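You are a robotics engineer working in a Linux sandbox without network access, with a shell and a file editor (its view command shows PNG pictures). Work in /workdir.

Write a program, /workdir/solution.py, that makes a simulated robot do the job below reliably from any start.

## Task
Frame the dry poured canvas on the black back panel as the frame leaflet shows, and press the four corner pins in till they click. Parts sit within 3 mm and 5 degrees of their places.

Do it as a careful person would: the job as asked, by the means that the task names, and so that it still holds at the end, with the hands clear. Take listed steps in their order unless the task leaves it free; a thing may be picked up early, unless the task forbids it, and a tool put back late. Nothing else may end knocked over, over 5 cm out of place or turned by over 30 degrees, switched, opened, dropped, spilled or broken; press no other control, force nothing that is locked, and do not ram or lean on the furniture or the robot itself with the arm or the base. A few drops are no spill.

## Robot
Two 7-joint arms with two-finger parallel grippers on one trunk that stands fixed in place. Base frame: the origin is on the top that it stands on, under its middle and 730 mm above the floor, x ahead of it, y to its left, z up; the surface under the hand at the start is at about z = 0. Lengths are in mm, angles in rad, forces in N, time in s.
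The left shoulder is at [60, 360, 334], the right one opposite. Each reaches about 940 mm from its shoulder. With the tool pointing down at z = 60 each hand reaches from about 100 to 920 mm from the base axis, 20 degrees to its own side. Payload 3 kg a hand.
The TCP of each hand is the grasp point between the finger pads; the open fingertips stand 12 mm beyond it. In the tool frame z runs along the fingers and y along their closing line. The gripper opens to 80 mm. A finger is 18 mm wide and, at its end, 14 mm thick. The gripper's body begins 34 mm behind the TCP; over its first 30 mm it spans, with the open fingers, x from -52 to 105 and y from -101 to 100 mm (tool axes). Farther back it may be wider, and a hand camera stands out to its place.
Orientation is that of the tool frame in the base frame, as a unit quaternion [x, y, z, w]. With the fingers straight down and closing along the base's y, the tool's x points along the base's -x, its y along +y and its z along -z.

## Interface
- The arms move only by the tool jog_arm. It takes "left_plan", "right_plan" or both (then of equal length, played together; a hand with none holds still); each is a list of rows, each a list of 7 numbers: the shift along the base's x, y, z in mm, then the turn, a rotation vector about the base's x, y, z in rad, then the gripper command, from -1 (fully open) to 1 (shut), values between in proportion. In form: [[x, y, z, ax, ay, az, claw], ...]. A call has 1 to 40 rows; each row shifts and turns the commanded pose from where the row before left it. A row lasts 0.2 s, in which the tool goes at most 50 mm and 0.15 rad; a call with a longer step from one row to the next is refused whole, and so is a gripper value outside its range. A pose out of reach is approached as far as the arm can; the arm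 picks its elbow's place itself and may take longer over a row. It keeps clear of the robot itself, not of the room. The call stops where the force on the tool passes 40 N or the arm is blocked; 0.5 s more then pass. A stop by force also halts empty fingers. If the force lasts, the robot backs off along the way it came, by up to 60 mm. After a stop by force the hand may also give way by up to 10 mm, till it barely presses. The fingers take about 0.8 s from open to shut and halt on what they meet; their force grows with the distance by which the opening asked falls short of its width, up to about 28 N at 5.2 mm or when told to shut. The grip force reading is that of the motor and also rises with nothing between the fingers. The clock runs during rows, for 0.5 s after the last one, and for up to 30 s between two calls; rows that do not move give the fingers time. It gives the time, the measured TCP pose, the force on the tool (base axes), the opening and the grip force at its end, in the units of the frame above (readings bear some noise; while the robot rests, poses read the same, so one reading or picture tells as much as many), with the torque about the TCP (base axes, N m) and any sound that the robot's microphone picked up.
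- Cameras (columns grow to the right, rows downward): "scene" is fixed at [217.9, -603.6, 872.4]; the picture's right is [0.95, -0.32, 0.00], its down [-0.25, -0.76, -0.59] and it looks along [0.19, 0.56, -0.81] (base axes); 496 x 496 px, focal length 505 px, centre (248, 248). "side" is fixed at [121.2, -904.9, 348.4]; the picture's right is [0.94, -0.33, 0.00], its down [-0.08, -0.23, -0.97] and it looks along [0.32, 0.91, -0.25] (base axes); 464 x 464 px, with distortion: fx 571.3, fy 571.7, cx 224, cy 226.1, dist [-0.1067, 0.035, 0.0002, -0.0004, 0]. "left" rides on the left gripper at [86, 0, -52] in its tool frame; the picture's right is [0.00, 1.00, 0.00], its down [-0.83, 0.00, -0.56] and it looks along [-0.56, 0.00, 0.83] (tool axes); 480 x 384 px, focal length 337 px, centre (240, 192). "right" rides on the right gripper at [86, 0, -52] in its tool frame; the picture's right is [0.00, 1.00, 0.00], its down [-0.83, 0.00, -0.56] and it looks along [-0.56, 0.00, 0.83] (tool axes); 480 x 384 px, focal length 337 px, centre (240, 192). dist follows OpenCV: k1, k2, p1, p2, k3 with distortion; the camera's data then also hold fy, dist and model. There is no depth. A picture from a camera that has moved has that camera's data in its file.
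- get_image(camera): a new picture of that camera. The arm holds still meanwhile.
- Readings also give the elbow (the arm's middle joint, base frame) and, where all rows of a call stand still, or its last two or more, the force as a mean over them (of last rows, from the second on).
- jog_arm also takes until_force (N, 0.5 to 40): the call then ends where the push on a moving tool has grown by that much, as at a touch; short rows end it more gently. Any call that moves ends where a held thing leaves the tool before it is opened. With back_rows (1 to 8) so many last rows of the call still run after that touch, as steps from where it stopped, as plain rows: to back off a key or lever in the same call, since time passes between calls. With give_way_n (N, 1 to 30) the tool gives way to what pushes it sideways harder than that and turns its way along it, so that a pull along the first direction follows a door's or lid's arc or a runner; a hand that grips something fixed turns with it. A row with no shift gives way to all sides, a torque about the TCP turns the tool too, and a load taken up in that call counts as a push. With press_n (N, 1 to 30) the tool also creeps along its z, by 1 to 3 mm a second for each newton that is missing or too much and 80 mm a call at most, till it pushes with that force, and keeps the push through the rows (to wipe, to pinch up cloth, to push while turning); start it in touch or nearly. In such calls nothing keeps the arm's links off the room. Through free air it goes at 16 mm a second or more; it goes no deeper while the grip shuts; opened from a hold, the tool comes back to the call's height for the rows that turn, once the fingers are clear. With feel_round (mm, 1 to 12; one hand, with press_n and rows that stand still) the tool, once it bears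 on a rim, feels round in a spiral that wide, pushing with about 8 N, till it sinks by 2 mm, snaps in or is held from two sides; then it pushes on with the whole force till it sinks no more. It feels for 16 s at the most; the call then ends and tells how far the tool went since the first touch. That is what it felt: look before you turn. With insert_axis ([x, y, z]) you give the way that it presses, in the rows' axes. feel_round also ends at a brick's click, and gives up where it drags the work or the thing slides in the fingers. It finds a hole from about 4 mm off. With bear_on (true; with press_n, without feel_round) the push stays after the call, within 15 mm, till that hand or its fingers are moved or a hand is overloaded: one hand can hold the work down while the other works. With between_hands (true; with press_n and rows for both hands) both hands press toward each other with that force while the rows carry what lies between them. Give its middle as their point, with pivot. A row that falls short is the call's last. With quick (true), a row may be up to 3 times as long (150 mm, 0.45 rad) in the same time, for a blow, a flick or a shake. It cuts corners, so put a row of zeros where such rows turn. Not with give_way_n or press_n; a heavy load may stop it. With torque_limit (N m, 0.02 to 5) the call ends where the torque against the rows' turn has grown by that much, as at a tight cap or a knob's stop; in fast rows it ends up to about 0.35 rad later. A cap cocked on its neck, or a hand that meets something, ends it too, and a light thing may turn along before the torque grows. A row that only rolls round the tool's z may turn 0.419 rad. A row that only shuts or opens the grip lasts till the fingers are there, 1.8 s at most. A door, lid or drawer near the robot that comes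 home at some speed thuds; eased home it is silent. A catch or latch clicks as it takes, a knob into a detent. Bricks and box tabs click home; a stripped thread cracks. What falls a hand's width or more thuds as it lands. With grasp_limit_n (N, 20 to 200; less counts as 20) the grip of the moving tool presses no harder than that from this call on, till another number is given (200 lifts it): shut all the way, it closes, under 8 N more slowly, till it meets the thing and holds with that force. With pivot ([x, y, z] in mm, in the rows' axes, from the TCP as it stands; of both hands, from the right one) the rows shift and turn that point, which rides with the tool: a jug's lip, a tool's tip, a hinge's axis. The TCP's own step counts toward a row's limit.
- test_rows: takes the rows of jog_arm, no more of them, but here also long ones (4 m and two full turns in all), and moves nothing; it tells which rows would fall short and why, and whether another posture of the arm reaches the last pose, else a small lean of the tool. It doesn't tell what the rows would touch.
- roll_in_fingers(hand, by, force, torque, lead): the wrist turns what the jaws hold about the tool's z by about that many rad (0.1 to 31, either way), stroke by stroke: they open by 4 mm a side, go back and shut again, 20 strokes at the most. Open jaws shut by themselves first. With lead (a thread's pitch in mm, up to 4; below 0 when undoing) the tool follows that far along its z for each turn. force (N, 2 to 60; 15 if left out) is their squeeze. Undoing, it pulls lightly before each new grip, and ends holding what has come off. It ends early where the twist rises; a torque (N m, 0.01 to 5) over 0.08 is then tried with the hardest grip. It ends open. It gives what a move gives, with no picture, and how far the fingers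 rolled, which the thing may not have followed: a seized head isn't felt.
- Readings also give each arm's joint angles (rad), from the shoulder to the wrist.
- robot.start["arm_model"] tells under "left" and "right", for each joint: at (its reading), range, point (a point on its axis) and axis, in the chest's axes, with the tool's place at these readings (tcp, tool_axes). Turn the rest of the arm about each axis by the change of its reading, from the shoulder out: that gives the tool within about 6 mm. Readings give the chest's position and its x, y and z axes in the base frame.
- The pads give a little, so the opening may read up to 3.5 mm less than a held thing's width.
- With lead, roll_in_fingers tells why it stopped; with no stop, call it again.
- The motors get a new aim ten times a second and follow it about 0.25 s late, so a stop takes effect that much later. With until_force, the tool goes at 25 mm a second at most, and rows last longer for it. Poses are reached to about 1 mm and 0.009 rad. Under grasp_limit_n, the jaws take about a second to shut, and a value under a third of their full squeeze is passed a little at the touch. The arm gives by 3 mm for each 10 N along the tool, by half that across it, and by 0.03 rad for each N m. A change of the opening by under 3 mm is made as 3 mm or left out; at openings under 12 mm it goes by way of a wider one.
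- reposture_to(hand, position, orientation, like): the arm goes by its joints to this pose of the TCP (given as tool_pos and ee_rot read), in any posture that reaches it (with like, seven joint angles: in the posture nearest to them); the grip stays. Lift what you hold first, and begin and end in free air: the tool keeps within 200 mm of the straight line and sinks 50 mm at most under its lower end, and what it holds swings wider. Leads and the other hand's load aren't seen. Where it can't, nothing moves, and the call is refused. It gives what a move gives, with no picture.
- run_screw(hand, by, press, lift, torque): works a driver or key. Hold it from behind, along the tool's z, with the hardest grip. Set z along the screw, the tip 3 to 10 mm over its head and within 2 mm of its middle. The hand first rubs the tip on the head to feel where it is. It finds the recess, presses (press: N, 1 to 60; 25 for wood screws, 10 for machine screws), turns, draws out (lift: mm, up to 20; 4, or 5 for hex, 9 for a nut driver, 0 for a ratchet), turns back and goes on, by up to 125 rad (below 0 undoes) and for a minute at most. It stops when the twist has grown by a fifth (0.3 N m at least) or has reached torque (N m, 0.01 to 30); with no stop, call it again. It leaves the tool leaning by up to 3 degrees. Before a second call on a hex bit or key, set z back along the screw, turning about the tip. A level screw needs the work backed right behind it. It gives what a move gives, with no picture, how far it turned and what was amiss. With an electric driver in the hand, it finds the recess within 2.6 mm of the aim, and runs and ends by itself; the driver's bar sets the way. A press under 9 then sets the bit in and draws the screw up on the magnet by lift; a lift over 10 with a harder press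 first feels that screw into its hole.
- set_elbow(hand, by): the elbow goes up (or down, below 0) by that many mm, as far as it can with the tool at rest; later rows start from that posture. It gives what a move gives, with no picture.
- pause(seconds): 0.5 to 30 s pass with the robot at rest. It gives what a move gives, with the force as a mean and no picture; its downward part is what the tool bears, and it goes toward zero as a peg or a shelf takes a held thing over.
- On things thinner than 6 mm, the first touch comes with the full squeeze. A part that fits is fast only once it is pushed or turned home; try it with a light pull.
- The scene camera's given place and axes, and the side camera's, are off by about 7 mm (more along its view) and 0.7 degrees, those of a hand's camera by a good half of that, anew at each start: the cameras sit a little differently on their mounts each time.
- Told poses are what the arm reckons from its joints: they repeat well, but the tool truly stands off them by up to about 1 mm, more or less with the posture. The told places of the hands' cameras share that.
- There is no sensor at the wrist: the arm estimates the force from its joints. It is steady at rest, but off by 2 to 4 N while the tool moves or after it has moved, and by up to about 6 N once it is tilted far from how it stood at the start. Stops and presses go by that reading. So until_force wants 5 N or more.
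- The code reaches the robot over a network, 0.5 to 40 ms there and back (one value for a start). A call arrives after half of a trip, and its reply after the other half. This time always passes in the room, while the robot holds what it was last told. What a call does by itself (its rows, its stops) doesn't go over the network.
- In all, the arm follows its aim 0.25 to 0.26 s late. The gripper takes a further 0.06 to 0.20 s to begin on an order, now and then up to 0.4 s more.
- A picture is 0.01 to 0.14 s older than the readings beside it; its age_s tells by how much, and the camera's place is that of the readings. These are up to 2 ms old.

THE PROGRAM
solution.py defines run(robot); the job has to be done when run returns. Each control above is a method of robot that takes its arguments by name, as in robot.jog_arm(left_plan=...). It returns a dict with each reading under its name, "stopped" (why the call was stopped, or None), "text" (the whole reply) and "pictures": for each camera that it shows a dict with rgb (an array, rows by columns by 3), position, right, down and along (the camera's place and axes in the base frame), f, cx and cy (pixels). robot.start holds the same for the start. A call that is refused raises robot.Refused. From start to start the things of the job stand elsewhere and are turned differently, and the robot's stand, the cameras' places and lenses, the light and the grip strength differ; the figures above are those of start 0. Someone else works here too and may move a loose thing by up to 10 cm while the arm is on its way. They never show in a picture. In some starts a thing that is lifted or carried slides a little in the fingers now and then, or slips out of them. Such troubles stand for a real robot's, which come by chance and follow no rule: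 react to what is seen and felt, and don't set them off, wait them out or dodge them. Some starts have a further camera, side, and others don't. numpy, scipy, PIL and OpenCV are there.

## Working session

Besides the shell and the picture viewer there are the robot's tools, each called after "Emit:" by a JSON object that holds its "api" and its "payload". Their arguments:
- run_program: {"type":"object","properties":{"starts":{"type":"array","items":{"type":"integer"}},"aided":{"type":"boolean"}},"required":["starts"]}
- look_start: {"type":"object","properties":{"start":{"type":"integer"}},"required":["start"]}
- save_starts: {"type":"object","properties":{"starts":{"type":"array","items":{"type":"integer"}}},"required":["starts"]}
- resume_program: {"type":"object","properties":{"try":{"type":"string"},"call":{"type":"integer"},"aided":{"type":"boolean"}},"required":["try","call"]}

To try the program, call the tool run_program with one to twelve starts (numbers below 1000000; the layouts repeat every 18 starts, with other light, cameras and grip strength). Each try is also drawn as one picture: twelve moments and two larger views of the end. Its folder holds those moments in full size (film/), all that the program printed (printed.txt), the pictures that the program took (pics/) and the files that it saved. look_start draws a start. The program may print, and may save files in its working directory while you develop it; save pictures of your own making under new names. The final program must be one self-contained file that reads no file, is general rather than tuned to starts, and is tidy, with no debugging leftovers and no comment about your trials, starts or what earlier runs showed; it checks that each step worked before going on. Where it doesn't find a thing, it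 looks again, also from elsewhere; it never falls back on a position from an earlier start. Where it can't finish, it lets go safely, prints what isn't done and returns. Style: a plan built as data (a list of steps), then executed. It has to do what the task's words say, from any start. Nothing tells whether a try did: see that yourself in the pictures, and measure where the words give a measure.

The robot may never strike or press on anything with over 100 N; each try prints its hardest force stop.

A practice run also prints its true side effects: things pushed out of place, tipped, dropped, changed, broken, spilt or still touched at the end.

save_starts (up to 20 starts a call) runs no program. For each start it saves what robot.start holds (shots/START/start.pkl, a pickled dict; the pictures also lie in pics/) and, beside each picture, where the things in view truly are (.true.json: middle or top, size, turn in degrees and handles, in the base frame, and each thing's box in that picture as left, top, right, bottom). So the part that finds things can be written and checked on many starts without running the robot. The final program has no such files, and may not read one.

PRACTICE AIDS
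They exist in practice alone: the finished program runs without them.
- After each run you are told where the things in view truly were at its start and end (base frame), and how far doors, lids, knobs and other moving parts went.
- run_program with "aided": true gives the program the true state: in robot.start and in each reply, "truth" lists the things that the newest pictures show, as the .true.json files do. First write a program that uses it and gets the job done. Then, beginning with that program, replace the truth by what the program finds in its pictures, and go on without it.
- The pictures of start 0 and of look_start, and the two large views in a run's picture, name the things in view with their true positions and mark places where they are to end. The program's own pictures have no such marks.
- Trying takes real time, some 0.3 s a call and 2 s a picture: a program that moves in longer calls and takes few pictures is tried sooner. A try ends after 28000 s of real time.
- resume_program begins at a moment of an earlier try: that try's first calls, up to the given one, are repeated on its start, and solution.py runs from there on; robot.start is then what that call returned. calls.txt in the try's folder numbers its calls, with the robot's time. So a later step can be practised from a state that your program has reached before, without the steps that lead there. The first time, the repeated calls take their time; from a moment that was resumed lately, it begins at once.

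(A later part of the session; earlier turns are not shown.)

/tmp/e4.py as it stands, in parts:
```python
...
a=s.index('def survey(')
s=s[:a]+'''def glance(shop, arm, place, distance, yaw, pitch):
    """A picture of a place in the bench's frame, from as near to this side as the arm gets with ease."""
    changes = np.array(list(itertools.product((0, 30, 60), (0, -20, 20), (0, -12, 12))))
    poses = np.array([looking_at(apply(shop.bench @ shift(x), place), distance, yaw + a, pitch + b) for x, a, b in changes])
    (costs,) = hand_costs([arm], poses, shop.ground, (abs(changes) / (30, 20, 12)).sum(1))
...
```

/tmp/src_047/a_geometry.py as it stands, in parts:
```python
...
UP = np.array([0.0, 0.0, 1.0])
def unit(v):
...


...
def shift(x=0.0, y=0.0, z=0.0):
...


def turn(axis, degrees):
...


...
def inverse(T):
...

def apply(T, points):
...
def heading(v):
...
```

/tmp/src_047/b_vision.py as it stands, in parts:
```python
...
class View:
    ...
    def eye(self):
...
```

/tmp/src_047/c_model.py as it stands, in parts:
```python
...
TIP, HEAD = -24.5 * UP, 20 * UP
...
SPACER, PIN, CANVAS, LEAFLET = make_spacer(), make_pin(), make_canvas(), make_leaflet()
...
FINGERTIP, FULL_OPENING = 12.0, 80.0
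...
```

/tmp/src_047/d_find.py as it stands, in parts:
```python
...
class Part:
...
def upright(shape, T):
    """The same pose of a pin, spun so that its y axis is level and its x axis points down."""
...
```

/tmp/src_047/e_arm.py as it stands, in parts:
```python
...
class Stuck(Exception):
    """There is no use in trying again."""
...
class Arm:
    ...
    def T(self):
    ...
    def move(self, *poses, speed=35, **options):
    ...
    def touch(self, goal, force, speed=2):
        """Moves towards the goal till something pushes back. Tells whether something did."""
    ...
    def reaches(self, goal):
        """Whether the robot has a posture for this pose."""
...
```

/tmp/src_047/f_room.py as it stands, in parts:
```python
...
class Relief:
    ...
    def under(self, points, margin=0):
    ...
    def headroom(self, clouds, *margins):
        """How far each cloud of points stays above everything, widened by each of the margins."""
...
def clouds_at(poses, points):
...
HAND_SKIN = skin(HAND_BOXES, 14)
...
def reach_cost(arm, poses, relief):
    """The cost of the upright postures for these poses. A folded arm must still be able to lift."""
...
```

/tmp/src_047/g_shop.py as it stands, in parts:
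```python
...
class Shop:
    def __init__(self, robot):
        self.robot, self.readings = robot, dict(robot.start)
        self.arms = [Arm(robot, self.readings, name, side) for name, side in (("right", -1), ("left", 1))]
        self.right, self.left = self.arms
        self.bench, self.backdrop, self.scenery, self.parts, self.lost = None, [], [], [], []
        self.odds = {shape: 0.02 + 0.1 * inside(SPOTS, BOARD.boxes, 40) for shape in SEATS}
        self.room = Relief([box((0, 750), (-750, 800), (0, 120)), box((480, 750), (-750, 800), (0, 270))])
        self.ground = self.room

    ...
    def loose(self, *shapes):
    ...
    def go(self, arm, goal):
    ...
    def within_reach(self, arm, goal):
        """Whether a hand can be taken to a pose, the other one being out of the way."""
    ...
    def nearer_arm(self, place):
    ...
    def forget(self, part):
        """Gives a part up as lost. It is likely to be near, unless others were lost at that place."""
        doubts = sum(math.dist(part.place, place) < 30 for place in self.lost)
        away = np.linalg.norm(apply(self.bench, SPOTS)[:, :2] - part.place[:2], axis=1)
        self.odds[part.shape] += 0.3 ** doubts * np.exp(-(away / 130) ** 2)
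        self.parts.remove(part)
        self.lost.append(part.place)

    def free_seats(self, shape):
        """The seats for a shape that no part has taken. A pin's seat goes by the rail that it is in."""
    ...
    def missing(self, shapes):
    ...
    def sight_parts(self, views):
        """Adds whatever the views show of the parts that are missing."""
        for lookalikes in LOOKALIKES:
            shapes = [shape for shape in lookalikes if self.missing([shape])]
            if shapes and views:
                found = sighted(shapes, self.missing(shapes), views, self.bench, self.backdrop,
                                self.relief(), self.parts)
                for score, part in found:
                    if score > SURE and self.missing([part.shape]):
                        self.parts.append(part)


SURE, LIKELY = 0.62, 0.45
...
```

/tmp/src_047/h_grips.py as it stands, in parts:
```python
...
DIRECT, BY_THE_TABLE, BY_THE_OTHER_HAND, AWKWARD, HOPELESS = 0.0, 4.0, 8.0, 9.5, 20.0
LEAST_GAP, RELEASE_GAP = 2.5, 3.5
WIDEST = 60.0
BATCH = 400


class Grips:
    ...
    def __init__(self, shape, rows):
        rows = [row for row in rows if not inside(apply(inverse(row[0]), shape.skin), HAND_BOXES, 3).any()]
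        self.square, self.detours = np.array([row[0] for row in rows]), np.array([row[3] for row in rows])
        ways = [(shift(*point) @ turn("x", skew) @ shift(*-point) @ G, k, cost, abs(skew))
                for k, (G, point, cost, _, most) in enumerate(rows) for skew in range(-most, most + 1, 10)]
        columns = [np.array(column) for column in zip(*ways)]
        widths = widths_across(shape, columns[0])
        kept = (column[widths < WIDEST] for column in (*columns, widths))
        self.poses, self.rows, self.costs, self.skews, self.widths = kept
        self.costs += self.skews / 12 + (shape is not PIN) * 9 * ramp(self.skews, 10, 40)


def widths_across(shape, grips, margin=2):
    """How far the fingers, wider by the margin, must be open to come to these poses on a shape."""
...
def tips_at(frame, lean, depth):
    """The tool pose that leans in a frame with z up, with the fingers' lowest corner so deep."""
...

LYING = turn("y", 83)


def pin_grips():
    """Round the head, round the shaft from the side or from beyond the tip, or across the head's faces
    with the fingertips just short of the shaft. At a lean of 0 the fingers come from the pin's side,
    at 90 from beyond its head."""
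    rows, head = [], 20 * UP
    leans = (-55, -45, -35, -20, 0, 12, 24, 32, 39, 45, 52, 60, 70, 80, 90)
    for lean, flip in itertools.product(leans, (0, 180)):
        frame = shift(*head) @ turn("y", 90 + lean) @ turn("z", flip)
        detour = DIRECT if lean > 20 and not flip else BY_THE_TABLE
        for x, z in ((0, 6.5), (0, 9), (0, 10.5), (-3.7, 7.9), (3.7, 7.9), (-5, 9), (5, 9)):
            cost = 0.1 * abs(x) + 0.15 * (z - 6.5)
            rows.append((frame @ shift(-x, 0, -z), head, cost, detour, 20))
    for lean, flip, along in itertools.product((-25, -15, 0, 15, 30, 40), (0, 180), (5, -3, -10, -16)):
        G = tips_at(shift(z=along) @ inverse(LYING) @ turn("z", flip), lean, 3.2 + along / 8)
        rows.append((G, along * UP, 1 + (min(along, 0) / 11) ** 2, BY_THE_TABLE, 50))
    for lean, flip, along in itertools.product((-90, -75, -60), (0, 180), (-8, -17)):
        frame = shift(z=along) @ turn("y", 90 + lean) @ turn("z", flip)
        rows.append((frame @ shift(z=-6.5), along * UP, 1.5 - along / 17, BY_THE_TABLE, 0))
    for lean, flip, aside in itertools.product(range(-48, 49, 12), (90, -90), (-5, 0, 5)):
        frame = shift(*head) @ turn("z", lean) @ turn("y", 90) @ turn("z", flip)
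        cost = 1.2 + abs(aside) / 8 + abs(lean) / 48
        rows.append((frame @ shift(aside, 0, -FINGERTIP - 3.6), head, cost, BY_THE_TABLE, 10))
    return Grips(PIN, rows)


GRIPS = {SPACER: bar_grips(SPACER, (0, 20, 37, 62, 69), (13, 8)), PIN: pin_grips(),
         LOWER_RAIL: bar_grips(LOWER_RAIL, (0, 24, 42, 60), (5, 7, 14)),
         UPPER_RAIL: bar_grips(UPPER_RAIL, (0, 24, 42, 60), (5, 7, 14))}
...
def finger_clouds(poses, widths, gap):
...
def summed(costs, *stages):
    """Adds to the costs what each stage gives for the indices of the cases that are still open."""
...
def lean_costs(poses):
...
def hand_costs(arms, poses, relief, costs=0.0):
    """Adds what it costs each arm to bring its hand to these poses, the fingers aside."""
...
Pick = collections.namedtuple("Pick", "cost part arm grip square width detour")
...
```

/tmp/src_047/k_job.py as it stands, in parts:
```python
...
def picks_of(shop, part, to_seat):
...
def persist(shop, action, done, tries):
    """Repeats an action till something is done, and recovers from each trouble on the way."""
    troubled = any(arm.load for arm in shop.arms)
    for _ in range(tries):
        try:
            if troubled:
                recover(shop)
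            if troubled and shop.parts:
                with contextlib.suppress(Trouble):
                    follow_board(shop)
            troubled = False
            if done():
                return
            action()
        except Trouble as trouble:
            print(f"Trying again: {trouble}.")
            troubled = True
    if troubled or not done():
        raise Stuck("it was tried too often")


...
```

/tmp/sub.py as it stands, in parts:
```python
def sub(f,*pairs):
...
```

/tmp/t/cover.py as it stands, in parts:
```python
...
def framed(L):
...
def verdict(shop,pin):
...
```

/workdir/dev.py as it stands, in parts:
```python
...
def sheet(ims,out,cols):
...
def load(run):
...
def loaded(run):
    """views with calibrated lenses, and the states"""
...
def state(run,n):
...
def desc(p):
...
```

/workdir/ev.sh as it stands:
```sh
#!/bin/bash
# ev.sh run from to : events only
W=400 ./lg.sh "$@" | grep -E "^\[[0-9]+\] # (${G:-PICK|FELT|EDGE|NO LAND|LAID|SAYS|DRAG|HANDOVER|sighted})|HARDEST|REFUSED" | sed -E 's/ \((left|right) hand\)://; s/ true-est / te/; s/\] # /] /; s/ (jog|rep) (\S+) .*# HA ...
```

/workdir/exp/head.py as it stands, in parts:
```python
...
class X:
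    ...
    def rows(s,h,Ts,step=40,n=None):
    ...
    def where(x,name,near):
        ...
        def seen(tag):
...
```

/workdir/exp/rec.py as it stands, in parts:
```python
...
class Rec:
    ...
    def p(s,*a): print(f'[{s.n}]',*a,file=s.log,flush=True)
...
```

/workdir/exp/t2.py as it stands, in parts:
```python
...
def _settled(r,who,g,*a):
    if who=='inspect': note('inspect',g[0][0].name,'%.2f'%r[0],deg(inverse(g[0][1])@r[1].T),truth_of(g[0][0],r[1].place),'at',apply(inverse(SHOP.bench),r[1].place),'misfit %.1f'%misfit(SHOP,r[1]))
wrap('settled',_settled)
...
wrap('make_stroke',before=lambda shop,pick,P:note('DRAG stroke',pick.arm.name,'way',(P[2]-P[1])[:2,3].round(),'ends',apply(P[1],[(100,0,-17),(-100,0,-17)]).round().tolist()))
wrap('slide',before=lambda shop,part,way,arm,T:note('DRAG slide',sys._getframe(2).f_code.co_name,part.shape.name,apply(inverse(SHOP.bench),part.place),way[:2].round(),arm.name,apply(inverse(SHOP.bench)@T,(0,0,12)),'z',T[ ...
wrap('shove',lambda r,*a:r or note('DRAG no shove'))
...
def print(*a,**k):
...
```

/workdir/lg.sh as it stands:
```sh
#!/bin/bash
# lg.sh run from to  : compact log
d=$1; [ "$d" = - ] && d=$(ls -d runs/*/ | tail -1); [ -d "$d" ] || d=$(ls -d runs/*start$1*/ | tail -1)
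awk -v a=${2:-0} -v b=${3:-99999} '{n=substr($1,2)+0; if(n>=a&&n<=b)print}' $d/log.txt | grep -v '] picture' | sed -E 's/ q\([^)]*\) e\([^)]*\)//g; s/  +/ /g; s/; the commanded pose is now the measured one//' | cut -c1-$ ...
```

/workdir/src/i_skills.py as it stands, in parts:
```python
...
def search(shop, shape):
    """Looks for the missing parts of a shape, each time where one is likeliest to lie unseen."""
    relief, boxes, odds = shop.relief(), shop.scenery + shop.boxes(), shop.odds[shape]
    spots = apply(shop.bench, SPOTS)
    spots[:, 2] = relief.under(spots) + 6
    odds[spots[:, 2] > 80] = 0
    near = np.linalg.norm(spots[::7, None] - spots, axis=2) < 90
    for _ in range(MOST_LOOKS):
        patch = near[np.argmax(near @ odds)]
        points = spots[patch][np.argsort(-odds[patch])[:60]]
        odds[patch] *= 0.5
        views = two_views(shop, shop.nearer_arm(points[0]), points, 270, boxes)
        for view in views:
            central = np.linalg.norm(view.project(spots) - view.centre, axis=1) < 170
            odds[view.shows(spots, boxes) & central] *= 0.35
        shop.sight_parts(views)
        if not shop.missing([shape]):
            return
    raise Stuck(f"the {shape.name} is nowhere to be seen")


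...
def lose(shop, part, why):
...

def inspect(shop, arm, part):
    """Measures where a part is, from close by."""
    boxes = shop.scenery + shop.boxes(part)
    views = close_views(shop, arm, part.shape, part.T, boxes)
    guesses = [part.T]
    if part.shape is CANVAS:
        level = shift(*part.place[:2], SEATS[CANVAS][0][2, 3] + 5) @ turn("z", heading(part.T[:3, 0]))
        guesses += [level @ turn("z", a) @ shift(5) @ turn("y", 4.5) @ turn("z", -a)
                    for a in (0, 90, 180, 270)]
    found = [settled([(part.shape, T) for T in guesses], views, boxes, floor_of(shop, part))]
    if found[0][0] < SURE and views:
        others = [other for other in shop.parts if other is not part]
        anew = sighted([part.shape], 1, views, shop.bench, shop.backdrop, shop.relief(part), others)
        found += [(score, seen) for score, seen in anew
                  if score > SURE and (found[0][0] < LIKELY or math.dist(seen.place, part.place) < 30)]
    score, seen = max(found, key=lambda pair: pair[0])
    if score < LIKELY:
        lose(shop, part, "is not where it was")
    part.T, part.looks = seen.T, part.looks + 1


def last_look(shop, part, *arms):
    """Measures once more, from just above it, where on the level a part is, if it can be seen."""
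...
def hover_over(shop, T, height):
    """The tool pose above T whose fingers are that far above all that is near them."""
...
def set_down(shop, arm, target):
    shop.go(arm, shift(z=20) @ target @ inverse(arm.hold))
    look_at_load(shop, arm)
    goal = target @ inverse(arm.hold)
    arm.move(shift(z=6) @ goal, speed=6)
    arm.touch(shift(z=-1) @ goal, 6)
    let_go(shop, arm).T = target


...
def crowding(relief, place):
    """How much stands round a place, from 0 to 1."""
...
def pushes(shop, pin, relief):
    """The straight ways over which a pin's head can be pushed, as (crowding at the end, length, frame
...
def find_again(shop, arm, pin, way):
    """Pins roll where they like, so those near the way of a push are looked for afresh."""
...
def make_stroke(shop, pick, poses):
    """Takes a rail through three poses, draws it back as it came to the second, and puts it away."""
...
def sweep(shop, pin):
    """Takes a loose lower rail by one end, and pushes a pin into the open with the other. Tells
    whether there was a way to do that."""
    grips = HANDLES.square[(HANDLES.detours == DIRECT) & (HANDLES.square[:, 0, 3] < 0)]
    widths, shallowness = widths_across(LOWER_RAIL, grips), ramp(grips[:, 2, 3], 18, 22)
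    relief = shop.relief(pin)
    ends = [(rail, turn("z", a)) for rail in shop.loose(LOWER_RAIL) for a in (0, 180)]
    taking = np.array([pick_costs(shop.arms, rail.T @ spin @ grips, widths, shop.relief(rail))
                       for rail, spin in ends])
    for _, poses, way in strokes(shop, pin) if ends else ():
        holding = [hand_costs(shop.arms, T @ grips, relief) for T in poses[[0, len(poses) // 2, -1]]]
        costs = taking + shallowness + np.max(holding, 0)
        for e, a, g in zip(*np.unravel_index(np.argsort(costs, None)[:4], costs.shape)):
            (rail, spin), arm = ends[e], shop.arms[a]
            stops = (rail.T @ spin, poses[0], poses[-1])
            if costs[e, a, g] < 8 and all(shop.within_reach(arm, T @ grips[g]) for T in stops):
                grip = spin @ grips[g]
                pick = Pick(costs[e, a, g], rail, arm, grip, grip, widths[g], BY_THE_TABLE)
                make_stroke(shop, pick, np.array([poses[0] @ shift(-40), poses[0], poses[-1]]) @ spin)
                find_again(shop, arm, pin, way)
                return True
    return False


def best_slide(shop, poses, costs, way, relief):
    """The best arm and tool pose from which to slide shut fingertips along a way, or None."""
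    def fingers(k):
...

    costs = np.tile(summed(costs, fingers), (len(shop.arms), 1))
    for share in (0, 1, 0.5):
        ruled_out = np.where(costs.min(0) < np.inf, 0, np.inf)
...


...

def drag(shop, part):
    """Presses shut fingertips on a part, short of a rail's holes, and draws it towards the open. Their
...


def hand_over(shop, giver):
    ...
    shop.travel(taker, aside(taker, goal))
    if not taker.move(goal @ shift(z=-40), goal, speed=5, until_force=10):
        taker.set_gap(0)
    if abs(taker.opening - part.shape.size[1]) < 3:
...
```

```bash
cd /workdir; rm -f v/a.png; cat > /tmp/t/a.py <<'E'
from dev import *
V,S=loaded('runs/048_start442')
ks=[k for k in sorted(V) if 1137<k<=1150][:2]
sheet([V[k].rgb.astype(np.uint8) for k in ks],'v/a.png',2)
for n in (1155,1560):
    shop=state('runs/048_start442',n)
    pin=min(shop.loose(PIN),key=lambda p:math.dist(apply(inverse(shop.bench),p.place),(175,106,6)))
    print('foot',[apply(inverse(shop.bench)@shop.backdrop[0][0],(-157,y,3)).round(1) for y in (-210,0,100,210)])
    print(apply(inverse(shop.bench)@pin.T,[TIP,HEAD]))
    relief=shop.relief(pin)
    grips=GRIPS[PIN]; poses=pin.T@grips.poses
    near=relief.headroom(finger_clouds(poses,grips.widths,LEAST_GAP),1)[0]
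    hand=relief.headroom(clouds_at(poses,HAND_SKIN),2)[0]
    ok=np.isfinite(lean_costs(poses))
    print(len(poses),ok.sum(),(ok&(near>.7)).sum(),(ok&(hand>1.5)).sum(),(ok&(near>.7)&(hand>1.5)).sum())
    for k in np.argsort(-np.where(ok,np.minimum(near,hand),-99))[:6]:
        G=grips.square[grips.rows[k]]
        print(desc(Pick(0,pin,shop.left,grips.poses[k],G,0,0)),'%.1f %.1f'%(near[k],hand[k]),[reach_cost(a,poses[k][None],relief) for a in shop.arms])
    print(crowding(relief,apply(pin.T,HEAD)),[('%.2f'%c,l,round(heading(f[:3,0]))) for c,l,f in pushes(shop,pin,relief)])
E
./py /tmp/t/a.py; W=200 ./lg.sh 440 750 753;  W=200 ./lg.sh 440 834 837
```

```text
foot [array([ 177.1, -196.8,   -0.1]), array([186.8,  13. ,  -0.1]), array([191.5, 112.9,  -0.1]), array([196.6, 222.8,  -0.1])]
[[157.4  90.2   3.2]
 [189.6 120.5   7.4]]
1658 1580 111 1 0
L0.0(l-8s k50 d0.0) -0.4 2.6 [array([0.4]), array([0.8])]
L0.0(l-8s k50 d0.0) -0.6 1.2 [array([0.4]), array([0.9])]
L0.0(l-18s k50 d0.0) -0.3 -1.9 [array([0.4]), array([0.4])]
L0.0(l-8s k40 d0.0) -2.5 0.1 [array([0.4]), array([0.9])]
L0.0(l-18s k50 d0.0) -0.6 -3.3 [array([0.4]), array([0.4])]
L0.0(l-18s k50 d0.0) -1.4 -3.6 [array([0.4]), array([0.3])]
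0.2690772 [('0.05', 220, 90), ('0.07', 160, 90), ('0.14', 110, 90), ('0.15', 45, 140), ('0.17', 45, 130), ('0.18', 45, 120), ('0.18', 75, -120), ('0.18', 45, -130), ('0.18', 45, -140), ('0.19', 220, -100), ('0.19', 45, 110), ('0.19', 110, -110), ('0.20', 45, -120), ('0.21', 75, 90), ('0.21', 75, -110), ('0.21', 45, 100), ('0.22', 160, -100), ('0.23', 45, -110), ('0.23', 110, -100), ('0.24', 45, 90), ('0.25', 75, -100), ('0.26', 45, -100)]
foot [array([ 177.1, -196.8,   -0.1]), array([186.8,  13. ,  -0.1]), array([191.5, 112.9,  -0.1]), array([196.6, 222.8,  -0.1])]
[[158.1  89.9   2.8]
 [189.9 120.5   8.6]]
1658 1580 95 0 0
L0.0(l7s k50 d0.0) -1.0 -2.9 [array([0.4]), array([0.])]
L0.0(l7s k40 d0.0) 0.1 -7.2 [array([0.4]), array([0.1])]
L0.0(l-23fs k40 d0.0) -5.4 -8.9 [array([0.4]), array([1.])]
L0.0(l-23fs k50 d0.0) -0.8 -9.2 [array([0.4]), array([inf])]
L0.0(l7s k30 d0.0) 1.0 -9.6 [array([0.4]), array([0.2])]
L0.0(l7s k50 d0.0) -1.7 -10.2 [array([0.4]), array([0.])]
0.2707937 [('0.04', 220, 90), ('0.04', 160, 100), ('0.05', 110, 110), ('0.05', 220, 100), ('0.06', 160, 90), ('0.08', 110, 100), ('0.09', 75, 120), ('0.11', 110, 90), ('0.11', 75, 110), ('0.13', 45, 150), ('0.13', 75, 100), ('0.14', 45, 140), ('0.14', 45, 120), ('0.14', 45, 130), ('0.16', 45, 110), ('0.17', 75, 90), ('0.17', 45, -150), ('0.18', 45, -140), ('0.19', 75, -120), ('0.19', 45, 100), ('0.20', 220, -100), ('0.20', 45, -130), ('0.20', 110, -110), ('0.21', 45, -120), ('0.22', 75, -110), ('0.22', 45, 90), ('0.23', 160, -100), ('0.24', 45, -110), ('0.26', 110, -100), ('0.27', 75, -100), ('0.27', 45, -100)]
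[750] rep hand_over/pass_to/pass_to/swing t=951 L0 p(463.8 115.9 339.9) F(0.5 -2.8 2.0) w44.5 
[751] jog hand_over/pass_to/pass_to t=952 L1 p(463.7 116.0 340.1) F(0.2 -3.2 1.9) w44.5 
[752] jog hand_over {'until_force': 10} t=954 L32 p(464.3 96.7 339.7) F(0.6 -1.7 -0.6) w44.5 stopped in row 7 (left hand): the force on the tool changed by as much as was asked; the commanded pose now
[753] jog hand_over/set_gap t=955 L3 p(463.1 97.2 340.3) F(0.8 -1.4 -0.8) w54.7 
[834] rep hand_over/pass_to/pass_to/swing t=1042 R0 p(394.3 -167.5 331.6) F(1.4 -6.1 4.7) w44.9 
[835] jog hand_over/pass_to/pass_to t=1043 R1 p(393.8 -167.0 332.5) F(2.6 -8.6 4.0) w44.9 
[836] jog hand_over {'until_force': 10} t=1044 R32 p(395.3 -162.4 332.1) F(-1.6 2.5 3.2) w44.9 stopped in row 3 (right hand): the force on the tool changed by as much as was asked; the commanded pose 
[837] jog hand_over/set_gap t=1046 R3 p(395.5 -162.6 332.6) F(-1.1 1.0 4.7) w54.7 
```

View /workdir/v/a.png

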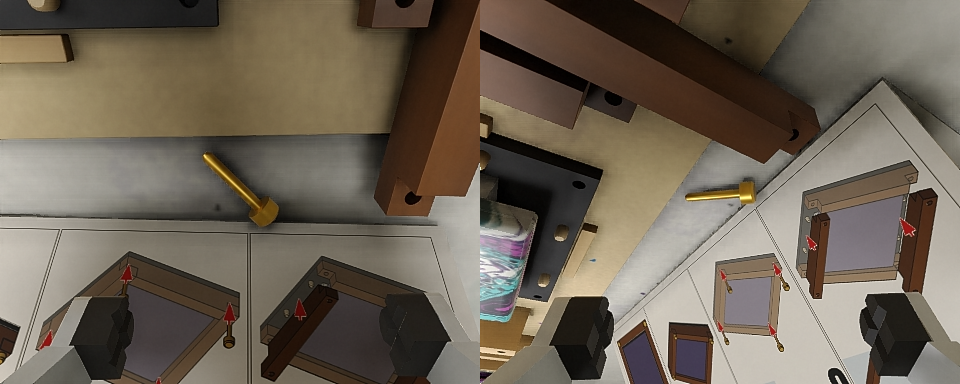

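```bash
cd /workdir; cat > /tmp/t/a.py <<'E'
from dev import *
for n in (1155,1560):
    shop=state('runs/048_start442',n)
    pin=min(shop.loose(PIN),key=lambda p:math.dist(apply(inverse(shop.bench),p.place),(175,106,6)))
    relief=shop.relief(pin); res=[]
    for along,lean,flip,skew in itertools.product((-10,-16,-20),(-15,-10,-5,0,5,15,22,30),(0,180),range(-60,61,5)):
        G=tips_at(shift(z=along) @ inverse(LYING) @ turn("z", flip), lean, 3.2 + along / 8); point=along*UP
        G=shift(*point) @ turn("x", skew) @ shift(*-point) @ G
        T=pin.T@G; w=widths_across(PIN,G[None])
        near=relief.headroom(finger_clouds(T[None],w,LEAST_GAP),1)[0][0]
        pts=apply(T,HAND_SKIN); h=pts[:,2]-relief.under(pts,2)
        res.append((min(near-.7,h.min()-1.5),along,lean,flip,skew,round(w[0]),round(near,1),round(h.min(),1),HAND_SKIN[h.argmin()].round(),apply(inverse(shop.bench),pts[h.argmin()]).round()))
    for r in sorted(res,key=lambda r:-r[0])[:9]: print('%.1f'%r[0],*r[1:])
    print()
E
./py /tmp/t/a.py
```

```text
-0.7 -10 -15 0 45 47 -0.0 1.7 [ 23.  90. -31.] [148. 188.  48.]
-0.8 -16 -15 0 45 54 -0.1 1.9 [ 23.  90. -31.] [143. 184.  48.]
-0.8 -16 -10 0 45 55 -0.1 3.8 [ 23.  90. -31.] [147. 184.  50.]
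-1.1 -16 -15 0 50 57 -0.4 2.6 [ 23.  90. -31.] [151. 185.  49.]
-1.2 -16 -10 0 50 58 -0.5 4.3 [ 23.  90. -31.] [155. 185.  50.]
-1.2 -20 -15 0 50 63 -0.5 2.7 [ 23.  90. -31.] [148. 182.  49.]
-1.2 -20 -10 0 50 63 -0.5 4.5 [ 23.  90. -31.] [152. 182.  50.]
-1.3 -16 -10 0 40 52 0.2 0.2 [ 98. -17. -52.] [69. 70. 54.]
-1.4 -10 -15 0 50 60 -0.7 1.5 [ 23.  76. -31.] [154. 176.  47.]

-1.5 -20 0 0 45 25 -0.3 -0.0 [-56. -20. -42.] [218.  67.  53.]
-1.7 -20 0 0 50 33 -1.0 2.0 [-56.   7. -42.] [219.  88.  55.]
-1.8 -16 5 0 45 14 0.5 -0.3 [-56. -20. -42.] [217.  71.  49.]
-3.8 -20 0 0 40 24 0.1 -2.3 [-56. -20. -42.] [220.  73.  54.]
-4.4 -16 0 0 50 33 -1.0 -2.9 [-56.   7. -42.] [222.  91.  55.]
-4.5 -20 0 0 35 22 0.5 -3.0 [-56. -20. -42.] [221.  78.  54.]
-6.3 -16 0 0 55 41 -1.7 -4.8 [-56.  20. -42.] [224.  99.  56.]
-6.4 -16 0 0 45 25 -0.3 -4.9 [-56. -20. -42.] [221.  70.  53.]
-6.8 -20 -5 0 50 64 -2.2 -5.3 [ 83.  -6. -49.] [83. 90. 59.]
```

```bash
cd /workdir; python3 - <<'E'
import sys; sys.path.insert(0,'/tmp')
from sub import sub
sub('src/h_grips.py','''        ways = [(shift(*point) @ turn("x", skew) @ shift(*-point) @ G, k, cost, abs(skew))
''','''        tilt = turn("y", 90) @ inverse(LYING) if shape is PIN else np.eye(4)
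        ways = [(shift(*point) @ tilt @ turn("x", skew) @ inverse(tilt) @ shift(*-point) @ G, k, cost, abs(skew))
''',
'''

LYING = turn("y", 83)

''','''
''',
'''WIDEST = 60.0
''','''WIDEST = 60.0
LYING = turn("y", 83)
''',
'''    for lean, flip, along in itertools.product((-25, -15, 0, 15, 30, 40), (0, 180), (5, -3, -10, -16)):
        G = tips_at(shift(z=along) @ inverse(LYING) @ turn("z", flip), lean, 3.2 + along / 8)
''','''    leans = (-25, -15, -7, 0, 7, 15, 23, 30, 40)
    for lean, flip, along in itertools.product(leans, (0, 180), (5, -3, -10, -16, -20)):
        G = tips_at(shift(z=along) @ inverse(LYING) @ turn("z", flip), lean, 3.2 + along / 8)
''')
E
cat > /tmp/t/a.py <<'E'
from dev import *
tilt=turn("y", 90) @ inverse(LYING); print(LYING[:3,:3]@tilt[:3,0])
for n in (1155,1560):
    shop=state('runs/048_start442',n)
    pin=min(shop.loose(PIN),key=lambda p:math.dist(apply(inverse(shop.bench),p.place),(175,106,6)))
    t=time.time(); print([desc(p) for p in itertools.islice(picks_of(shop,pin,True),4)],time.time()-t)
shop=state('runs/047_start419',33); pin=shop.loose(PIN)[0]
print([desc(p) for p in itertools.islice(picks_of(shop,pin,True),4)])
E
./py /tmp/t/a.py
```

```text
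[ 0.  0. -1.]
[] 0.3571162223815918
['R13.6(l7s k50 d4.0)', 'L13.8(l7s k50 d4.0)', 'R14.0(l7s k40 d4.0)', 'L14.1(l7s k40 d4.0)'] 0.44603657722473145
[]
```

```bash
cd /workdir; cat > /tmp/t/cover4.py <<'E'
import sys; sys.path.insert(0,'/tmp/t')
from cover import *
rng=np.random.default_rng(int(sys.argv[1])); C=collections.Counter(); out=[]
for i in range(int(sys.argv[2])):
    L=rng.integers(18)
    if L==15: continue
    shop=framed(L); B=inverse(shop.bench)@shop.backdrop[0][0]
    while 1:
        y=rng.uniform(-140,140); foot=apply(B,(-157,y-B[1,3],3))[0]; hx=foot-2.5 if rng.random()<.7 else 153; a=rng.uniform(0,360)
        T=shift(hx,y)@turn('z',a)@LYING@shift(z=-20); T=shift(z=-apply(T,PIN.skin)[:,2].min())@T
        if 147<apply(T,TIP)[0]<foot: break
    t0=time.time(); v=verdict(shop,Part(PIN,upright(PIN,shop.bench@T))); C[v]+=1
    if v=='NONE': out.append('(L%d foot%d head%d,%d tip%d)'%(L,foot,hx,y,apply(T,TIP)[0]))
print(C,*sorted(out))
E
(./py /tmp/t/cover4.py 0 30 > /tmp/t/d1.txt &) ; ./py /tmp/t/cover4.py 1 30; sleep 25; cat /tmp/t/d1.txt
```

```text
Counter({'NONE': 12, 'pick': 11, 'hard': 3, 'shove': 2, 'drag': 1}) (L10 foot191 head188,89 tip178) (L11 foot187 head184,44 tip179) (L17 foot179 head177,79 tip172) (L17 foot180 head177,26 tip154) (L17 foot180 head177,47 tip154) (L4 foot190 head187,11 tip164) (L6 foot162 head153,-113 tip152) (L7 foot190 head188,97 tip173) (L8 foot182 head179,-52 tip158) (L9 foot180 head177,-102 tip164) (L9 foot180 head178,-68 tip180) (L9 foot183 head181,93 tip171)
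Counter({'pick': 10, 'hard': 6, 'NONE': 6, 'shove': 6, 'drag': 1}) (L10 foot187 head185,19 tip178) (L11 foot187 head184,-56 tip171) (L17 foot180 head177,52 tip148) (L2 foot192 head190,-87 tip175) (L5 foot172 head169,91 tip152) (L7 foot190 head188,54 tip168)
```

```bash
cd /workdir; python3 - <<'E'
s=open('/workdir/src/i_skills.py').read()
a=s.index('def best_slide('); b=s.index('def drag(shop, part):')
new='''def best_slide(shop, poses, costs, way, relief, opening=0):
    """The best arm and tool pose from which to slide fingertips along a way, or None."""
    def fingers(k):
        shares = np.linspace(0, 1, 2 + int(np.linalg.norm(way) / 15))
        rooms = [relief.headroom(finger_clouds(shift(*share * way) @ poses[k], opening, 0), 2)[0]
                 for share in shares]
        return np.where(np.min(rooms, 0) > 0.7, 0, np.inf)

    costs = np.tile(summed(costs, fingers), (len(shop.arms), 1))
    for share in (0, 1, 0.5):
        ruled_out = np.where(costs.min(0) < np.inf, 0, np.inf)
        costs += hand_costs(shop.arms, shift(*share * way) @ poses, relief, ruled_out) / 3
    for a, k in zip(*np.unravel_index(np.argsort(costs, None)[:6], costs.shape)):
        arm = shop.arms[a]
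        if costs[a, k] < AWKWARD and shop.within_reach(arm, poses[k]) and arm.reaches(shift(*way) @ poses[k]):
            return arm, poses[k]
    return None


def slide(shop, part, way, arm, T, opening=0):
    """Lowers fingertips to a pose, or presses them on what they meet before, and slides them along
    a way."""
    spot, arm.gap = inverse(part.T) @ T, opening
    shop.go(arm, hover_over(shop, T, 20))
    arm.shunned.append(T)
    last_look(shop, part, arm)
    arm.move(shift(z=14) @ part.T @ spot, speed=6)
    if arm.touch(part.T @ spot, 6, 1.5):
        arm.move(shift(z=-2) @ arm.aim, speed=1)
    arm.touch(shift(*way) @ arm.aim, 15, 3)
    slid = (arm.T - part.T @ spot)[:2, 3]
    arm.move(shift(*-unit(way)) @ arm.T, hover_over(shop, arm.T, 20), speed=8)
    if part.shape is PIN:
        find_again(shop, arm, part, way)
    else:
        part.T = shift(*slid) @ part.T


def shoving_stances(opening):
    """Tool poses from which to push what lies at a frame's origin along its x axis, with how far aside
    the fingers pass and what each pose costs. Of open fingers, the front one pushes."""
    sides = (90, 270) if opening else (0, 90, 180, 270)
    stances = np.array(list(itertools.product((12, 16, 20, 24, 32, 42), (0, -6, 6, -11, 11, -17, 17), sides,
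                                              range(-20, 21, 10), (-25, -12, -5, 0, 20, 38))))
    poses = [tips_at(shift(-behind, aside) @ turn("y", opening / 8) @ turn("z", side + yaw), lean, 6)
             for behind, aside, side, yaw, lean in stances]
    poses = np.array([T @ shift(y=-math.copysign(opening / 2, T[0, 1])) for T in poses])
    return poses, stances[:, 1], abs(stances) @ (1 / 12, 1 / 6, 0, 1 / 20, 1 / 25)


def shove(shop, pin):
    """Pushes a pin into the open, along with any pins in its way: with shut fingertips, or else with
    one open finger, which gets closer to a wall. Tells whether there was a way to do that."""
    relief, cluttered, head = shop.relief(*shop.loose(PIN)), shop.relief(), apply(pin.T, HEAD)
    ways = [way for way in pushes(shop, pin, relief) if way[0] < 0.8 * crowding(relief, head)]
    for opening in (0, FULL_OPENING):
        stances, asides, own_costs = shoving_stances(opening)
        for _, length, frame in sorted(ways, key=lambda way: way[0] + way[1] / 1500 + (way[1] > 200)):
            poses, way = shift(z=head[2] - frame[2, 3]) @ frame @ stances, length * frame[:3, 0]
            lifts = (0.7 - cluttered.headroom(finger_clouds(poses, opening, 0), 1)[0]).clip(0)
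            poses[:, 2, 3] += lifts
            core = apply(inverse(frame) @ pin.T, PIN.core)
            meets = ((abs(asides[:, None] - core[:, 1]) < 8) & (lifts[:, None] < core[:, 2] - 0.5)).any(1)
            costs = np.where(meets, own_costs + lifts / 10, np.inf)
            best = best_slide(shop, poses, costs, way, relief, opening)
            if best:
                slide(shop, pin, way, *best, opening)
                return True
    return False


'''
s=s[:a]+new+s[b:]
s=s.replace('''    costs = np.tile(summed(costs, fingers), (len(shop.arms), 1))
''','''    def hand(k):
        return np.where(relief.headroom(clouds_at(poses[k], HAND_SKIN), 2)[0] > 1.5, 0, np.inf)

    costs = summed(costs, hand, fingers)
    costs[np.argsort(costs)[2 * BATCH:]] = np.inf
    costs = np.tile(costs, (len(shop.arms), 1))
''')
open('/workdir/src/i_skills.py','w').write(s)
E
(./py /tmp/t/cover4.py 0 30 > /tmp/t/d1.txt &) ; time ./py /tmp/t/cover4.py 1 30; sleep 15; cat /tmp/t/d1.txt
```

```text
Counter({'pick': 11, 'shove': 8, 'NONE': 7, 'hard': 3}) (L10 foot191 head188,89 tip178) (L5 foot180 head177,-122 tip151) (L6 foot162 head153,-113 tip152) (L8 foot182 head179,-52 tip158) (L9 foot180 head177,-102 tip164) (L9 foot180 head178,-68 tip180) (L9 foot183 head181,93 tip171)
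Counter({'shove': 11, 'pick': 10, 'hard': 5, 'NONE': 2, 'drag': 1}) (L10 foot187 head185,19 tip178) (L5 foot172 head169,91 tip152)
real	2m10.715s
user	1m45.356s
sys	0m23.024s
```

```bash
cd /workdir; python3 - <<'E'
import sys; sys.path.insert(0,'/tmp')
from sub import sub
sub('src/i_skills.py','''    sides = (90, 270) if opening else (0, 90, 180, 270)
    stances = np.array(list(itertools.product((12, 16, 20, 24, 32, 42), (0, -6, 6, -11, 11, -17, 17), sides,
                                              range(-20, 21, 10), (-25, -12, -5, 0, 20, 38))))
    poses = [tips_at(shift(-behind, aside) @ turn("y", opening / 8) @ turn("z", side + yaw), lean, 6)
             for behind, aside, side, yaw, lean in stances]
    poses = np.array([T @ shift(y=-math.copysign(opening / 2, T[0, 1])) for T in poses])
    return poses, stances[:, 1], abs(stances) @ (1 / 12, 1 / 6, 0, 1 / 20, 1 / 25)
''','''    places = (12, 16, 20, 24, 32, 42), (0, -6, 6, -11, 11, -17, 17)
    if opening:
        turns = (10, 16), (90, 270), range(-20, 21, 5), (-14, -9, -4)
    else:
        turns = (0,), (0, 90, 180, 270), range(-20, 21, 10), (-25, -12, -5, 0, 20, 38)
    stances = np.array(list(itertools.product(*places, *turns)))
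    poses = [tips_at(shift(-behind, aside) @ turn("y", dip) @ turn("z", side + yaw), lean, 6)
             for behind, aside, dip, side, yaw, lean in stances]
    poses = np.array([T @ shift(y=-math.copysign(opening / 2, T[0, 1])) for T in poses])
    return poses, stances[:, 1], abs(stances) @ (1 / 12, 1 / 6, 1 / 25, 0, 1 / 20, 1 / 25)
''')
E
(./py /tmp/t/cover4.py 0 30 > /tmp/t/d1.txt &) ; time ./py /tmp/t/cover4.py 1 30; sleep 15; cat /tmp/t/d1.txt
```

```text
Counter({'pick': 11, 'NONE': 9, 'shove': 6, 'hard': 2, 'drag': 1}) (L10 foot191 head188,89 tip178) (L17 foot180 head177,47 tip154) (L4 foot190 head187,11 tip164) (L5 foot180 head177,-122 tip151) (L6 foot162 head153,-113 tip152) (L7 foot190 head188,97 tip173) (L8 foot182 head179,-52 tip158) (L9 foot180 head177,-102 tip164) (L9 foot180 head178,-68 tip180)
Counter({'pick': 10, 'shove': 8, 'hard': 5, 'NONE': 5, 'drag': 1}) (L10 foot187 head185,19 tip178) (L11 foot187 head184,-56 tip171) (L17 foot180 head177,52 tip148) (L2 foot192 head190,-87 tip175) (L5 foot172 head169,91 tip152)
real	2m51.493s
user	2m10.894s
sys	0m37.598s
```

```bash
cd /workdir; cat > /tmp/t/cover5.py <<'E'
import sys; sys.path.insert(0,'/tmp/t')
from cover import *
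rng=np.random.default_rng(int(sys.argv[1]))
combos=list(itertools.product((4,10,16,22,28),range(-30,31,10),(-16,-10,-5,0,20,26,32,38,44)))
st=np.array([(b,a,d,s,y,l) for d,y,l in combos for b in (16,26,40) for a in (-11,-6,6,11,17,-17) for s in (90,270)])
P=[tips_at(shift(-b,a)@turn('y',d)@turn('z',s+y),l,6) for b,a,d,s,y,l in st]; P=np.array([T@shift(y=-math.copysign(40,T[0,1])) for T in P])
HS=HAND_SKIN; res=[]
for i in range(int(sys.argv[2])):
    L=rng.integers(18)
    if L==15: continue
    shop=framed(L); B=inverse(shop.bench)@shop.backdrop[0][0]
    while 1:
        y=rng.uniform(-110,110); foot=apply(B,(-157,y-B[1,3],3))[0]; hx=foot-2.5; a=rng.uniform(0,360)
        T=shift(hx,y)@turn('z',a)@LYING@shift(z=-20); T=shift(z=-apply(T,PIN.skin)[:,2].min())@T
        if 147<apply(T,TIP)[0]<foot: break
    pin=Part(PIN,upright(PIN,shop.bench@T)); relief=shop.relief(); shop.parts.append(pin); cl=shop.relief(); head=apply(pin.T,HEAD)
    ok=np.zeros(len(st),bool)
    for ang in (90,-90):
        frame=shift(*head[:2])@turn('z',ang+round(heading(B[:3,1])-90)); poses=shift(z=head[2])@frame@P
        lifts=(0.7-cl.headroom(finger_clouds(poses,80,0),1)[0]).clip(0); poses[:,2,3]+=lifts
        core=apply(inverse(frame)@pin.T,PIN.core)
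        meets=((abs(st[:,1,None]-core[:,1])<8)&(lifts[:,None]<core[:,2]-.5)).any(1)
        c=summed(np.where(meets,0,np.inf),*[(lambda k,d=d:np.where((relief.headroom(finger_clouds(shift(*d*frame[:3,0])@poses[k],80,0),2)[0]>.7)&(relief.headroom(clouds_at(shift(*d*frame[:3,0])@poses[k],HS),2)[0]>1.5),0,np.inf)) for d in (0,55,110)])
        ok|=np.isfinite(c)
    res.append(ok.reshape(len(combos),-1).any(1))
pickle.dump((combos,res),open('/tmp/t/r%s.pkl'%sys.argv[1],'wb'))
E
(./py /tmp/t/cover5.py 0 25 &) ; time ./py /tmp/t/cover5.py 1 25; sleep 10; python3 - <<'E'
import pickle,numpy as np
c,a=pickle.load(open('/tmp/t/r0.pkl','rb')); a=np.array(a+pickle.load(open('/tmp/t/r1.pkl','rb'))[1]); c=np.array(c)
print(a.any(1).sum(),len(a))
for j,n in enumerate(('dip','yaw','lean')): print(n,{int(v):int(a[:,c[:,j]==v].any(1).sum()) for v in np.unique(c[:,j])})
for d in np.unique(c[:,0]): print(d,[int(a[:,(c[:,0]==d)&(c[:,2]==l)].any(1).sum()) for l in np.unique(c[:,2])])
E
```

```text
46 47
dip {4: 33, 10: 34, 16: 40, 22: 37, 28: 22}
yaw {-30: 0, -20: 2, -10: 39, 0: 42, 10: 39, 20: 2, 30: 0}
lean {-16: 7, -10: 37, -5: 0, 0: 24, 20: 28, 26: 34, 32: 27, 38: 7, 44: 0}
4 [0, 0, 0, 0, 3, 30, 12, 0, 0]
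10 [0, 1, 0, 22, 15, 25, 15, 1, 0]
16 [0, 24, 0, 2, 9, 25, 23, 6, 0]
22 [1, 24, 0, 0, 18, 26, 17, 3, 0]
28 [7, 0, 0, 0, 13, 6, 1, 0, 0]
real	0m54.511s
user	0m33.753s
sys	0m19.219s
```

```bash
cd /workdir; python3 - <<'E'
import sys; sys.path.insert(0,'/tmp')
from sub import sub
sub('src/i_skills.py','turns = (10, 16), (90, 270), range(-20, 21, 5), (-14, -9, -4)','turns = (4, 10, 16, 22), (90, 270), (-10, 0, 10), (-10, 0, 26, 32)')
E
(./py /tmp/t/cover4.py 0 30 > /tmp/t/d1.txt &) ; time ./py /tmp/t/cover4.py 1 30; sleep 5; cat /tmp/t/d1.txt
```

```text
Counter({'shove': 14, 'pick': 11, 'NONE': 3, 'hard': 1}) (L5 foot180 head177,-122 tip151) (L6 foot162 head153,-113 tip152) (L9 foot180 head177,-102 tip164)
Counter({'shove': 16, 'pick': 10, 'hard': 2, 'NONE': 1}) (L5 foot172 head169,91 tip152)
real	2m23.280s
user	1m43.629s
sys	0m37.048s
```

```bash
cd /workdir; G='SAYS|DRAG|NO LAND|FELT|PICK|LAID|sighted|inspect|look_at_load|HANDOVER' W=150 ./ev.sh 438 330 800 | grep -v REFUSED | cut -c1-150
```

```text
[334] inspect spacer 0.93 [-0. -0.2 -0.3 -0. -0. 0.1] te[-1. -0.6 1.1] tilt 0 at [-120.3 -301.9 23.9] misfit 314.5
[335] DRAG spacer [-120.3 -301.9 23.9] [array([21., 72.]), array([13., 43.]), array([-8., 18.])]
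[337] DRAG slide drag spacer [-120.3 -301.9 23.9] [21. 72.] left [-132.8 -235.4 27.4] z [-0.3 0. -0.9] y [0. 1. 0.]
[375] inspect spacer 0.92 [-9.7 3.5 0.2 -0.1 -0.1 0.5] te[-0.9 -0.1 0.9] tilt 0 at [-102.4 -240.4 24.1] misfit 250.5
[376] PICK spacer [-102.4 -240.4 24.1] L3.3(o37/p0 k0 d0.3)
[388] look_at_load spacer 0.66 [-0.1 -0.1 0.9 0.4 1.3 -0.5] te[-0. 0.1 -0.9] tilt 0
[394] look_at_load spacer 0.50 [ 0.2 -0.4 -0.8 0.5 -1.1 0.3] te[-0.2 -0.1 0.6] tilt 1
[439] FELT spacer False [7.6, 7.6, 7.6, 7.3, 8.5, 7.3, 8.6, 8.7, 7.6, 8.5, 8.7, 8.5, 8.6, 8.6, 8.7, 8.3] end [ 1.2 -4.9 8.3] depth 3.0
[441] look_at_load spacer 0.28 [-0.3 0.1 1. 0.3 1.1 -0. ] te[-0.3 0.5 -0.6] tilt 1
[445] look_at_load spacer 0.54 [ 0.7 -0. -2.1 -0.7 -2.6 0.3] te[-0.8 0.1 1.8] tilt 1
[510] FELT spacer False [7.6, 8.0, 7.8, 7.6, 8.1, 8.0, 8.0, 8.0, 7.5, 8.0, 8.1, 7.9, 8.1, 7.9, 7.8, 8.0] end [ 1.2 -5.9 8. ] depth 3.0
[512] look_at_load spacer 0.35 [-0.4 -0.3 1.7 0.6 2.2 -0.1] te[-0.8 0.6 0.5] tilt 2
[512] SAYS Trying again: the spacer does not go into its seat.
[518] DRAG devdrop spacer [ 1.2 -216.5 114.2]
[520] SAYS Trying again: dev drop.
[551] sighted spacer 0.47 [ 111.9 -141.7 61.3] up -0.16
[559] sighted spacer 0.39 [ -18.6 -393.2 20.8] up -0.04
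[567] sighted spacer 0.35 [-276. -248.2 26. ] up 0.97
[575] sighted spacer 0.82 [72.7 -0.5 32.3] up -0.03
[587] inspect spacer 0.87 [ 0. -1.4 0.3 -1.1 -0.1 -0.1] te[-0.2 -0. 0.1] tilt 90 at [72.9 -0.5 30.9] misfit 56.0
[588] PICK spacer [72.9 -0.5 30.9] L9.0(o37/p0 k0 d8.0)
[598] look_at_load spacer 0.71 [-0. -0.2 -0.1 -0.1 -0.8 0.6] te[-0.3 -0.5 -0.3] tilt 90
[602] look_at_load spacer 0.59 [-0.2 0.9 -0.3 1.4 0.1 -1.2] te[0.9 0.3 0.3] tilt 35
[613] look_at_load spacer 0.38 [ 0.6 0.1 1.1 -0.9 -0.1 0.3] te[-0.7 -0.2 -0.4] tilt 36
[613] HANDOVER True
[618] look_at_load spacer 0.46 [-0. -0. -0.2 0.1 0.1 -0.1] te[-0.3 -0.4 -0.9] tilt 1
[621] FELT spacer True [] end [-0.2 -0.2 3.5] depth 3.0
[633] inspect spacer 0.78 [-0.4 0.5 0.3 0.5 -0.2 0.1] te[ 0.2 -0.1 0.2] tilt 0 at [39.5 -0.4 33.8] misfit 1.1
[645] inspect spacer 0.35 [ 1.3 0.7 -0.5 0.2 -3.5 -2.2] te[-140.3 -151.3 -2.9] tilt 0 at [180. 150.8 36.9] misfit 225.7
[645] sighted spacer 0.48 [154.9 130.4 21.1] up 0.28
[645] SAYS Trying again: the spacer is not where it was.
[671] sighted spacer 0.69 [161.1 -50.5 36.1] up 0.17
[679] inspect spacer 0.26 [-1.2 4.4 -0.7 7.9 2.5 0.4] te[-121.3 50.4 2.5] tilt 0 at [161. -50.9 31.5] misfit 153.5
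[679] sighted spacer 0.39 [ 162.3 -142.3 31.4] up -0.19
[679] SAYS Trying again: the spacer is not where it was.
[709] sighted spacer 0.41 [155.2 -85.3 24.1] up 0.19
[720] sighted spacer 0.64 [185.4 -90. 60.2] up -0.50
[732] inspect spacer 0.11 [ 5.2 2.1 -4.7 6.3 3.4 1.5] te[-142. 84. -29.4] tilt 0 at [181.7 -84.5 63.4] misfit 194.1
[732] sighted spacer 0.56 [175.4 136.2 50.3] up 0.30
[732] SAYS Trying again: the spacer is not where it was.
[759] sighted spacer 0.53 [153. 96.9 33.1] up 0.22
[767] sighted spacer 0.46 [159.3 -46.5 31.3] up 0.11
[781] sighted spacer 0.39 [-20.2 386.5 52.9] up -0.01
[792] sighted spacer 0.88 [ 0.6 -216.1 71.8] up 1.00
```

```bash
cd /workdir; python3 - <<'E'
import sys; sys.path.insert(0,'/tmp')
from sub import sub
sub('src/i_skills.py','''        shop.sight_parts(views)
        if not shop.missing([shape]):
            return
    raise Stuck(f"the {shape.name} is nowhere to be seen")
''','''        for part in shop.sight_parts(views):
            if not confirm(shop, shop.nearer_arm(part.place), part):
                shop.parts.remove(part)
        if not shop.missing([shape]):
            return
    raise Stuck(f"the {shape.name} is nowhere to be seen")


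def find_strays(shop):
    """Looks at once for whatever has been lost, so that no hand runs into it."""
    while shop.strays:
        shape = shop.strays.pop()
        if shop.missing([shape]):
            with contextlib.suppress(Stuck):
                search(shop, shape)
''',
'''def inspect(shop, arm, part):
    """Measures where a part is, from close by."""
''','''def confirm(shop, arm, part):
    """Measures where a part is, from close by. Tells whether it is there."""
''',
'''    if score < LIKELY:
        lose(shop, part, "is not where it was")
    part.T, part.looks = seen.T, part.looks + 1
''','''    if score > LIKELY:
        part.T = seen.T
    return score > LIKELY


def inspect(shop, arm, part):
    if not confirm(shop, arm, part):
        lose(shop, part, "is not where it was")
    part.looks += 1
''',
'''    if not taker.move(goal @ shift(z=-40), goal, speed=5, until_force=10):
''','''    if not taker.move(goal @ shift(z=-40), goal, speed=5, until_force=18):
''',
'''            stops = (rail.T @ spin, poses[0], poses[-1])
            if costs[e, a, g] < 8 and all(shop.within_reach(arm, T @ grips[g]) for T in stops):
''','''            stops = np.array([rail.T @ spin, poses[0] @ shift(-40), poses[0], poses[-1]])
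            if costs[e, a, g] < 8 and all(shop.within_reach(arm, T @ grips[g]) for T in stops):
''',
'''make_stroke(shop, pick, np.array([poses[0] @ shift(-40), poses[0], poses[-1]]) @ spin)''','''make_stroke(shop, pick, stops[1:] @ spin)''',
'''    arm.move(shift(z=6) @ goal, speed=6)
    arm.touch(shift(z=-1) @ goal, 6)
''','''    if not arm.touch(shift(z=6) @ goal, 18, 5):
        arm.touch(shift(z=-1) @ goal, 6)
''')
sub('src/g_shop.py','''        self.bench, self.backdrop, self.scenery, self.parts, self.lost = None, [], [], [], []
''','''        self.bench, self.backdrop, self.scenery, self.parts = None, [], [], []
        self.lost, self.strays = [], []
''','''        self.lost.append(part.place)
''','''        self.lost.append(part.place)
        self.strays.append(part.shape)
''','''        """Adds whatever the views show of the parts that are missing."""
''','''        """Adds whatever the views show of the parts that are missing, and gives those."""
        known = len(self.parts)
''','''                        self.parts.append(part)
''','''                        self.parts.append(part)
        return self.parts[known:]
''')
sub('src/k_job.py','''                return
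            action()
''','''                return
            find_strays(shop)
            action()
''')
E
sed -i "s/if who=='inspect': note/if who=='confirm': note/" exp/t2.py exp/t3.py; sed -i "s/before=lambda shop,part,way,arm,T:note('DRAG slide'/before=lambda shop,part,way,arm,T,o=0:note('DRAG slide',o/" exp/t2.py exp/t3.py; grep -n "DRAG slide" exp/t3.py | cut -c1-150; awk 'length>110' src/*.py; sed -n '/^def free_pins/,/^def looks/p' src/k_job.py
```

```text
57:wrap('slide',before=lambda shop,part,way,arm,T,o=0:note('DRAG slide',o,sys._getframe(2).f_code.co_name,part.shape.name,apply(inverse(SHOP.bench),pa
        ways = [(shift(*point) @ tilt @ turn("x", skew) @ inverse(tilt) @ shift(*-point) @ G, k, cost, abs(skew))
def free_pins(shop):
    """Moves those pins into the open that the frame would box in, or that no hand can reach."""
    free = []

    def waiting():
        return [pin for pin in shop.loose(PIN) if pin not in free]

    def free_one():
        if not waiting():
            search(shop, PIN)
        pin, arm = easiest(shop, waiting())
        inspect(shop, arm, pin)
        if can_wait(shop, pin) or move(shop, pin, False):
            free.append(pin)

    with contextlib.suppress(Stuck):
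        persist(shop, free_one, lambda: not waiting() and not shop.missing([PIN]), 4 + SPARE_TRIES)


def looks_seated(shop, part, views):
```

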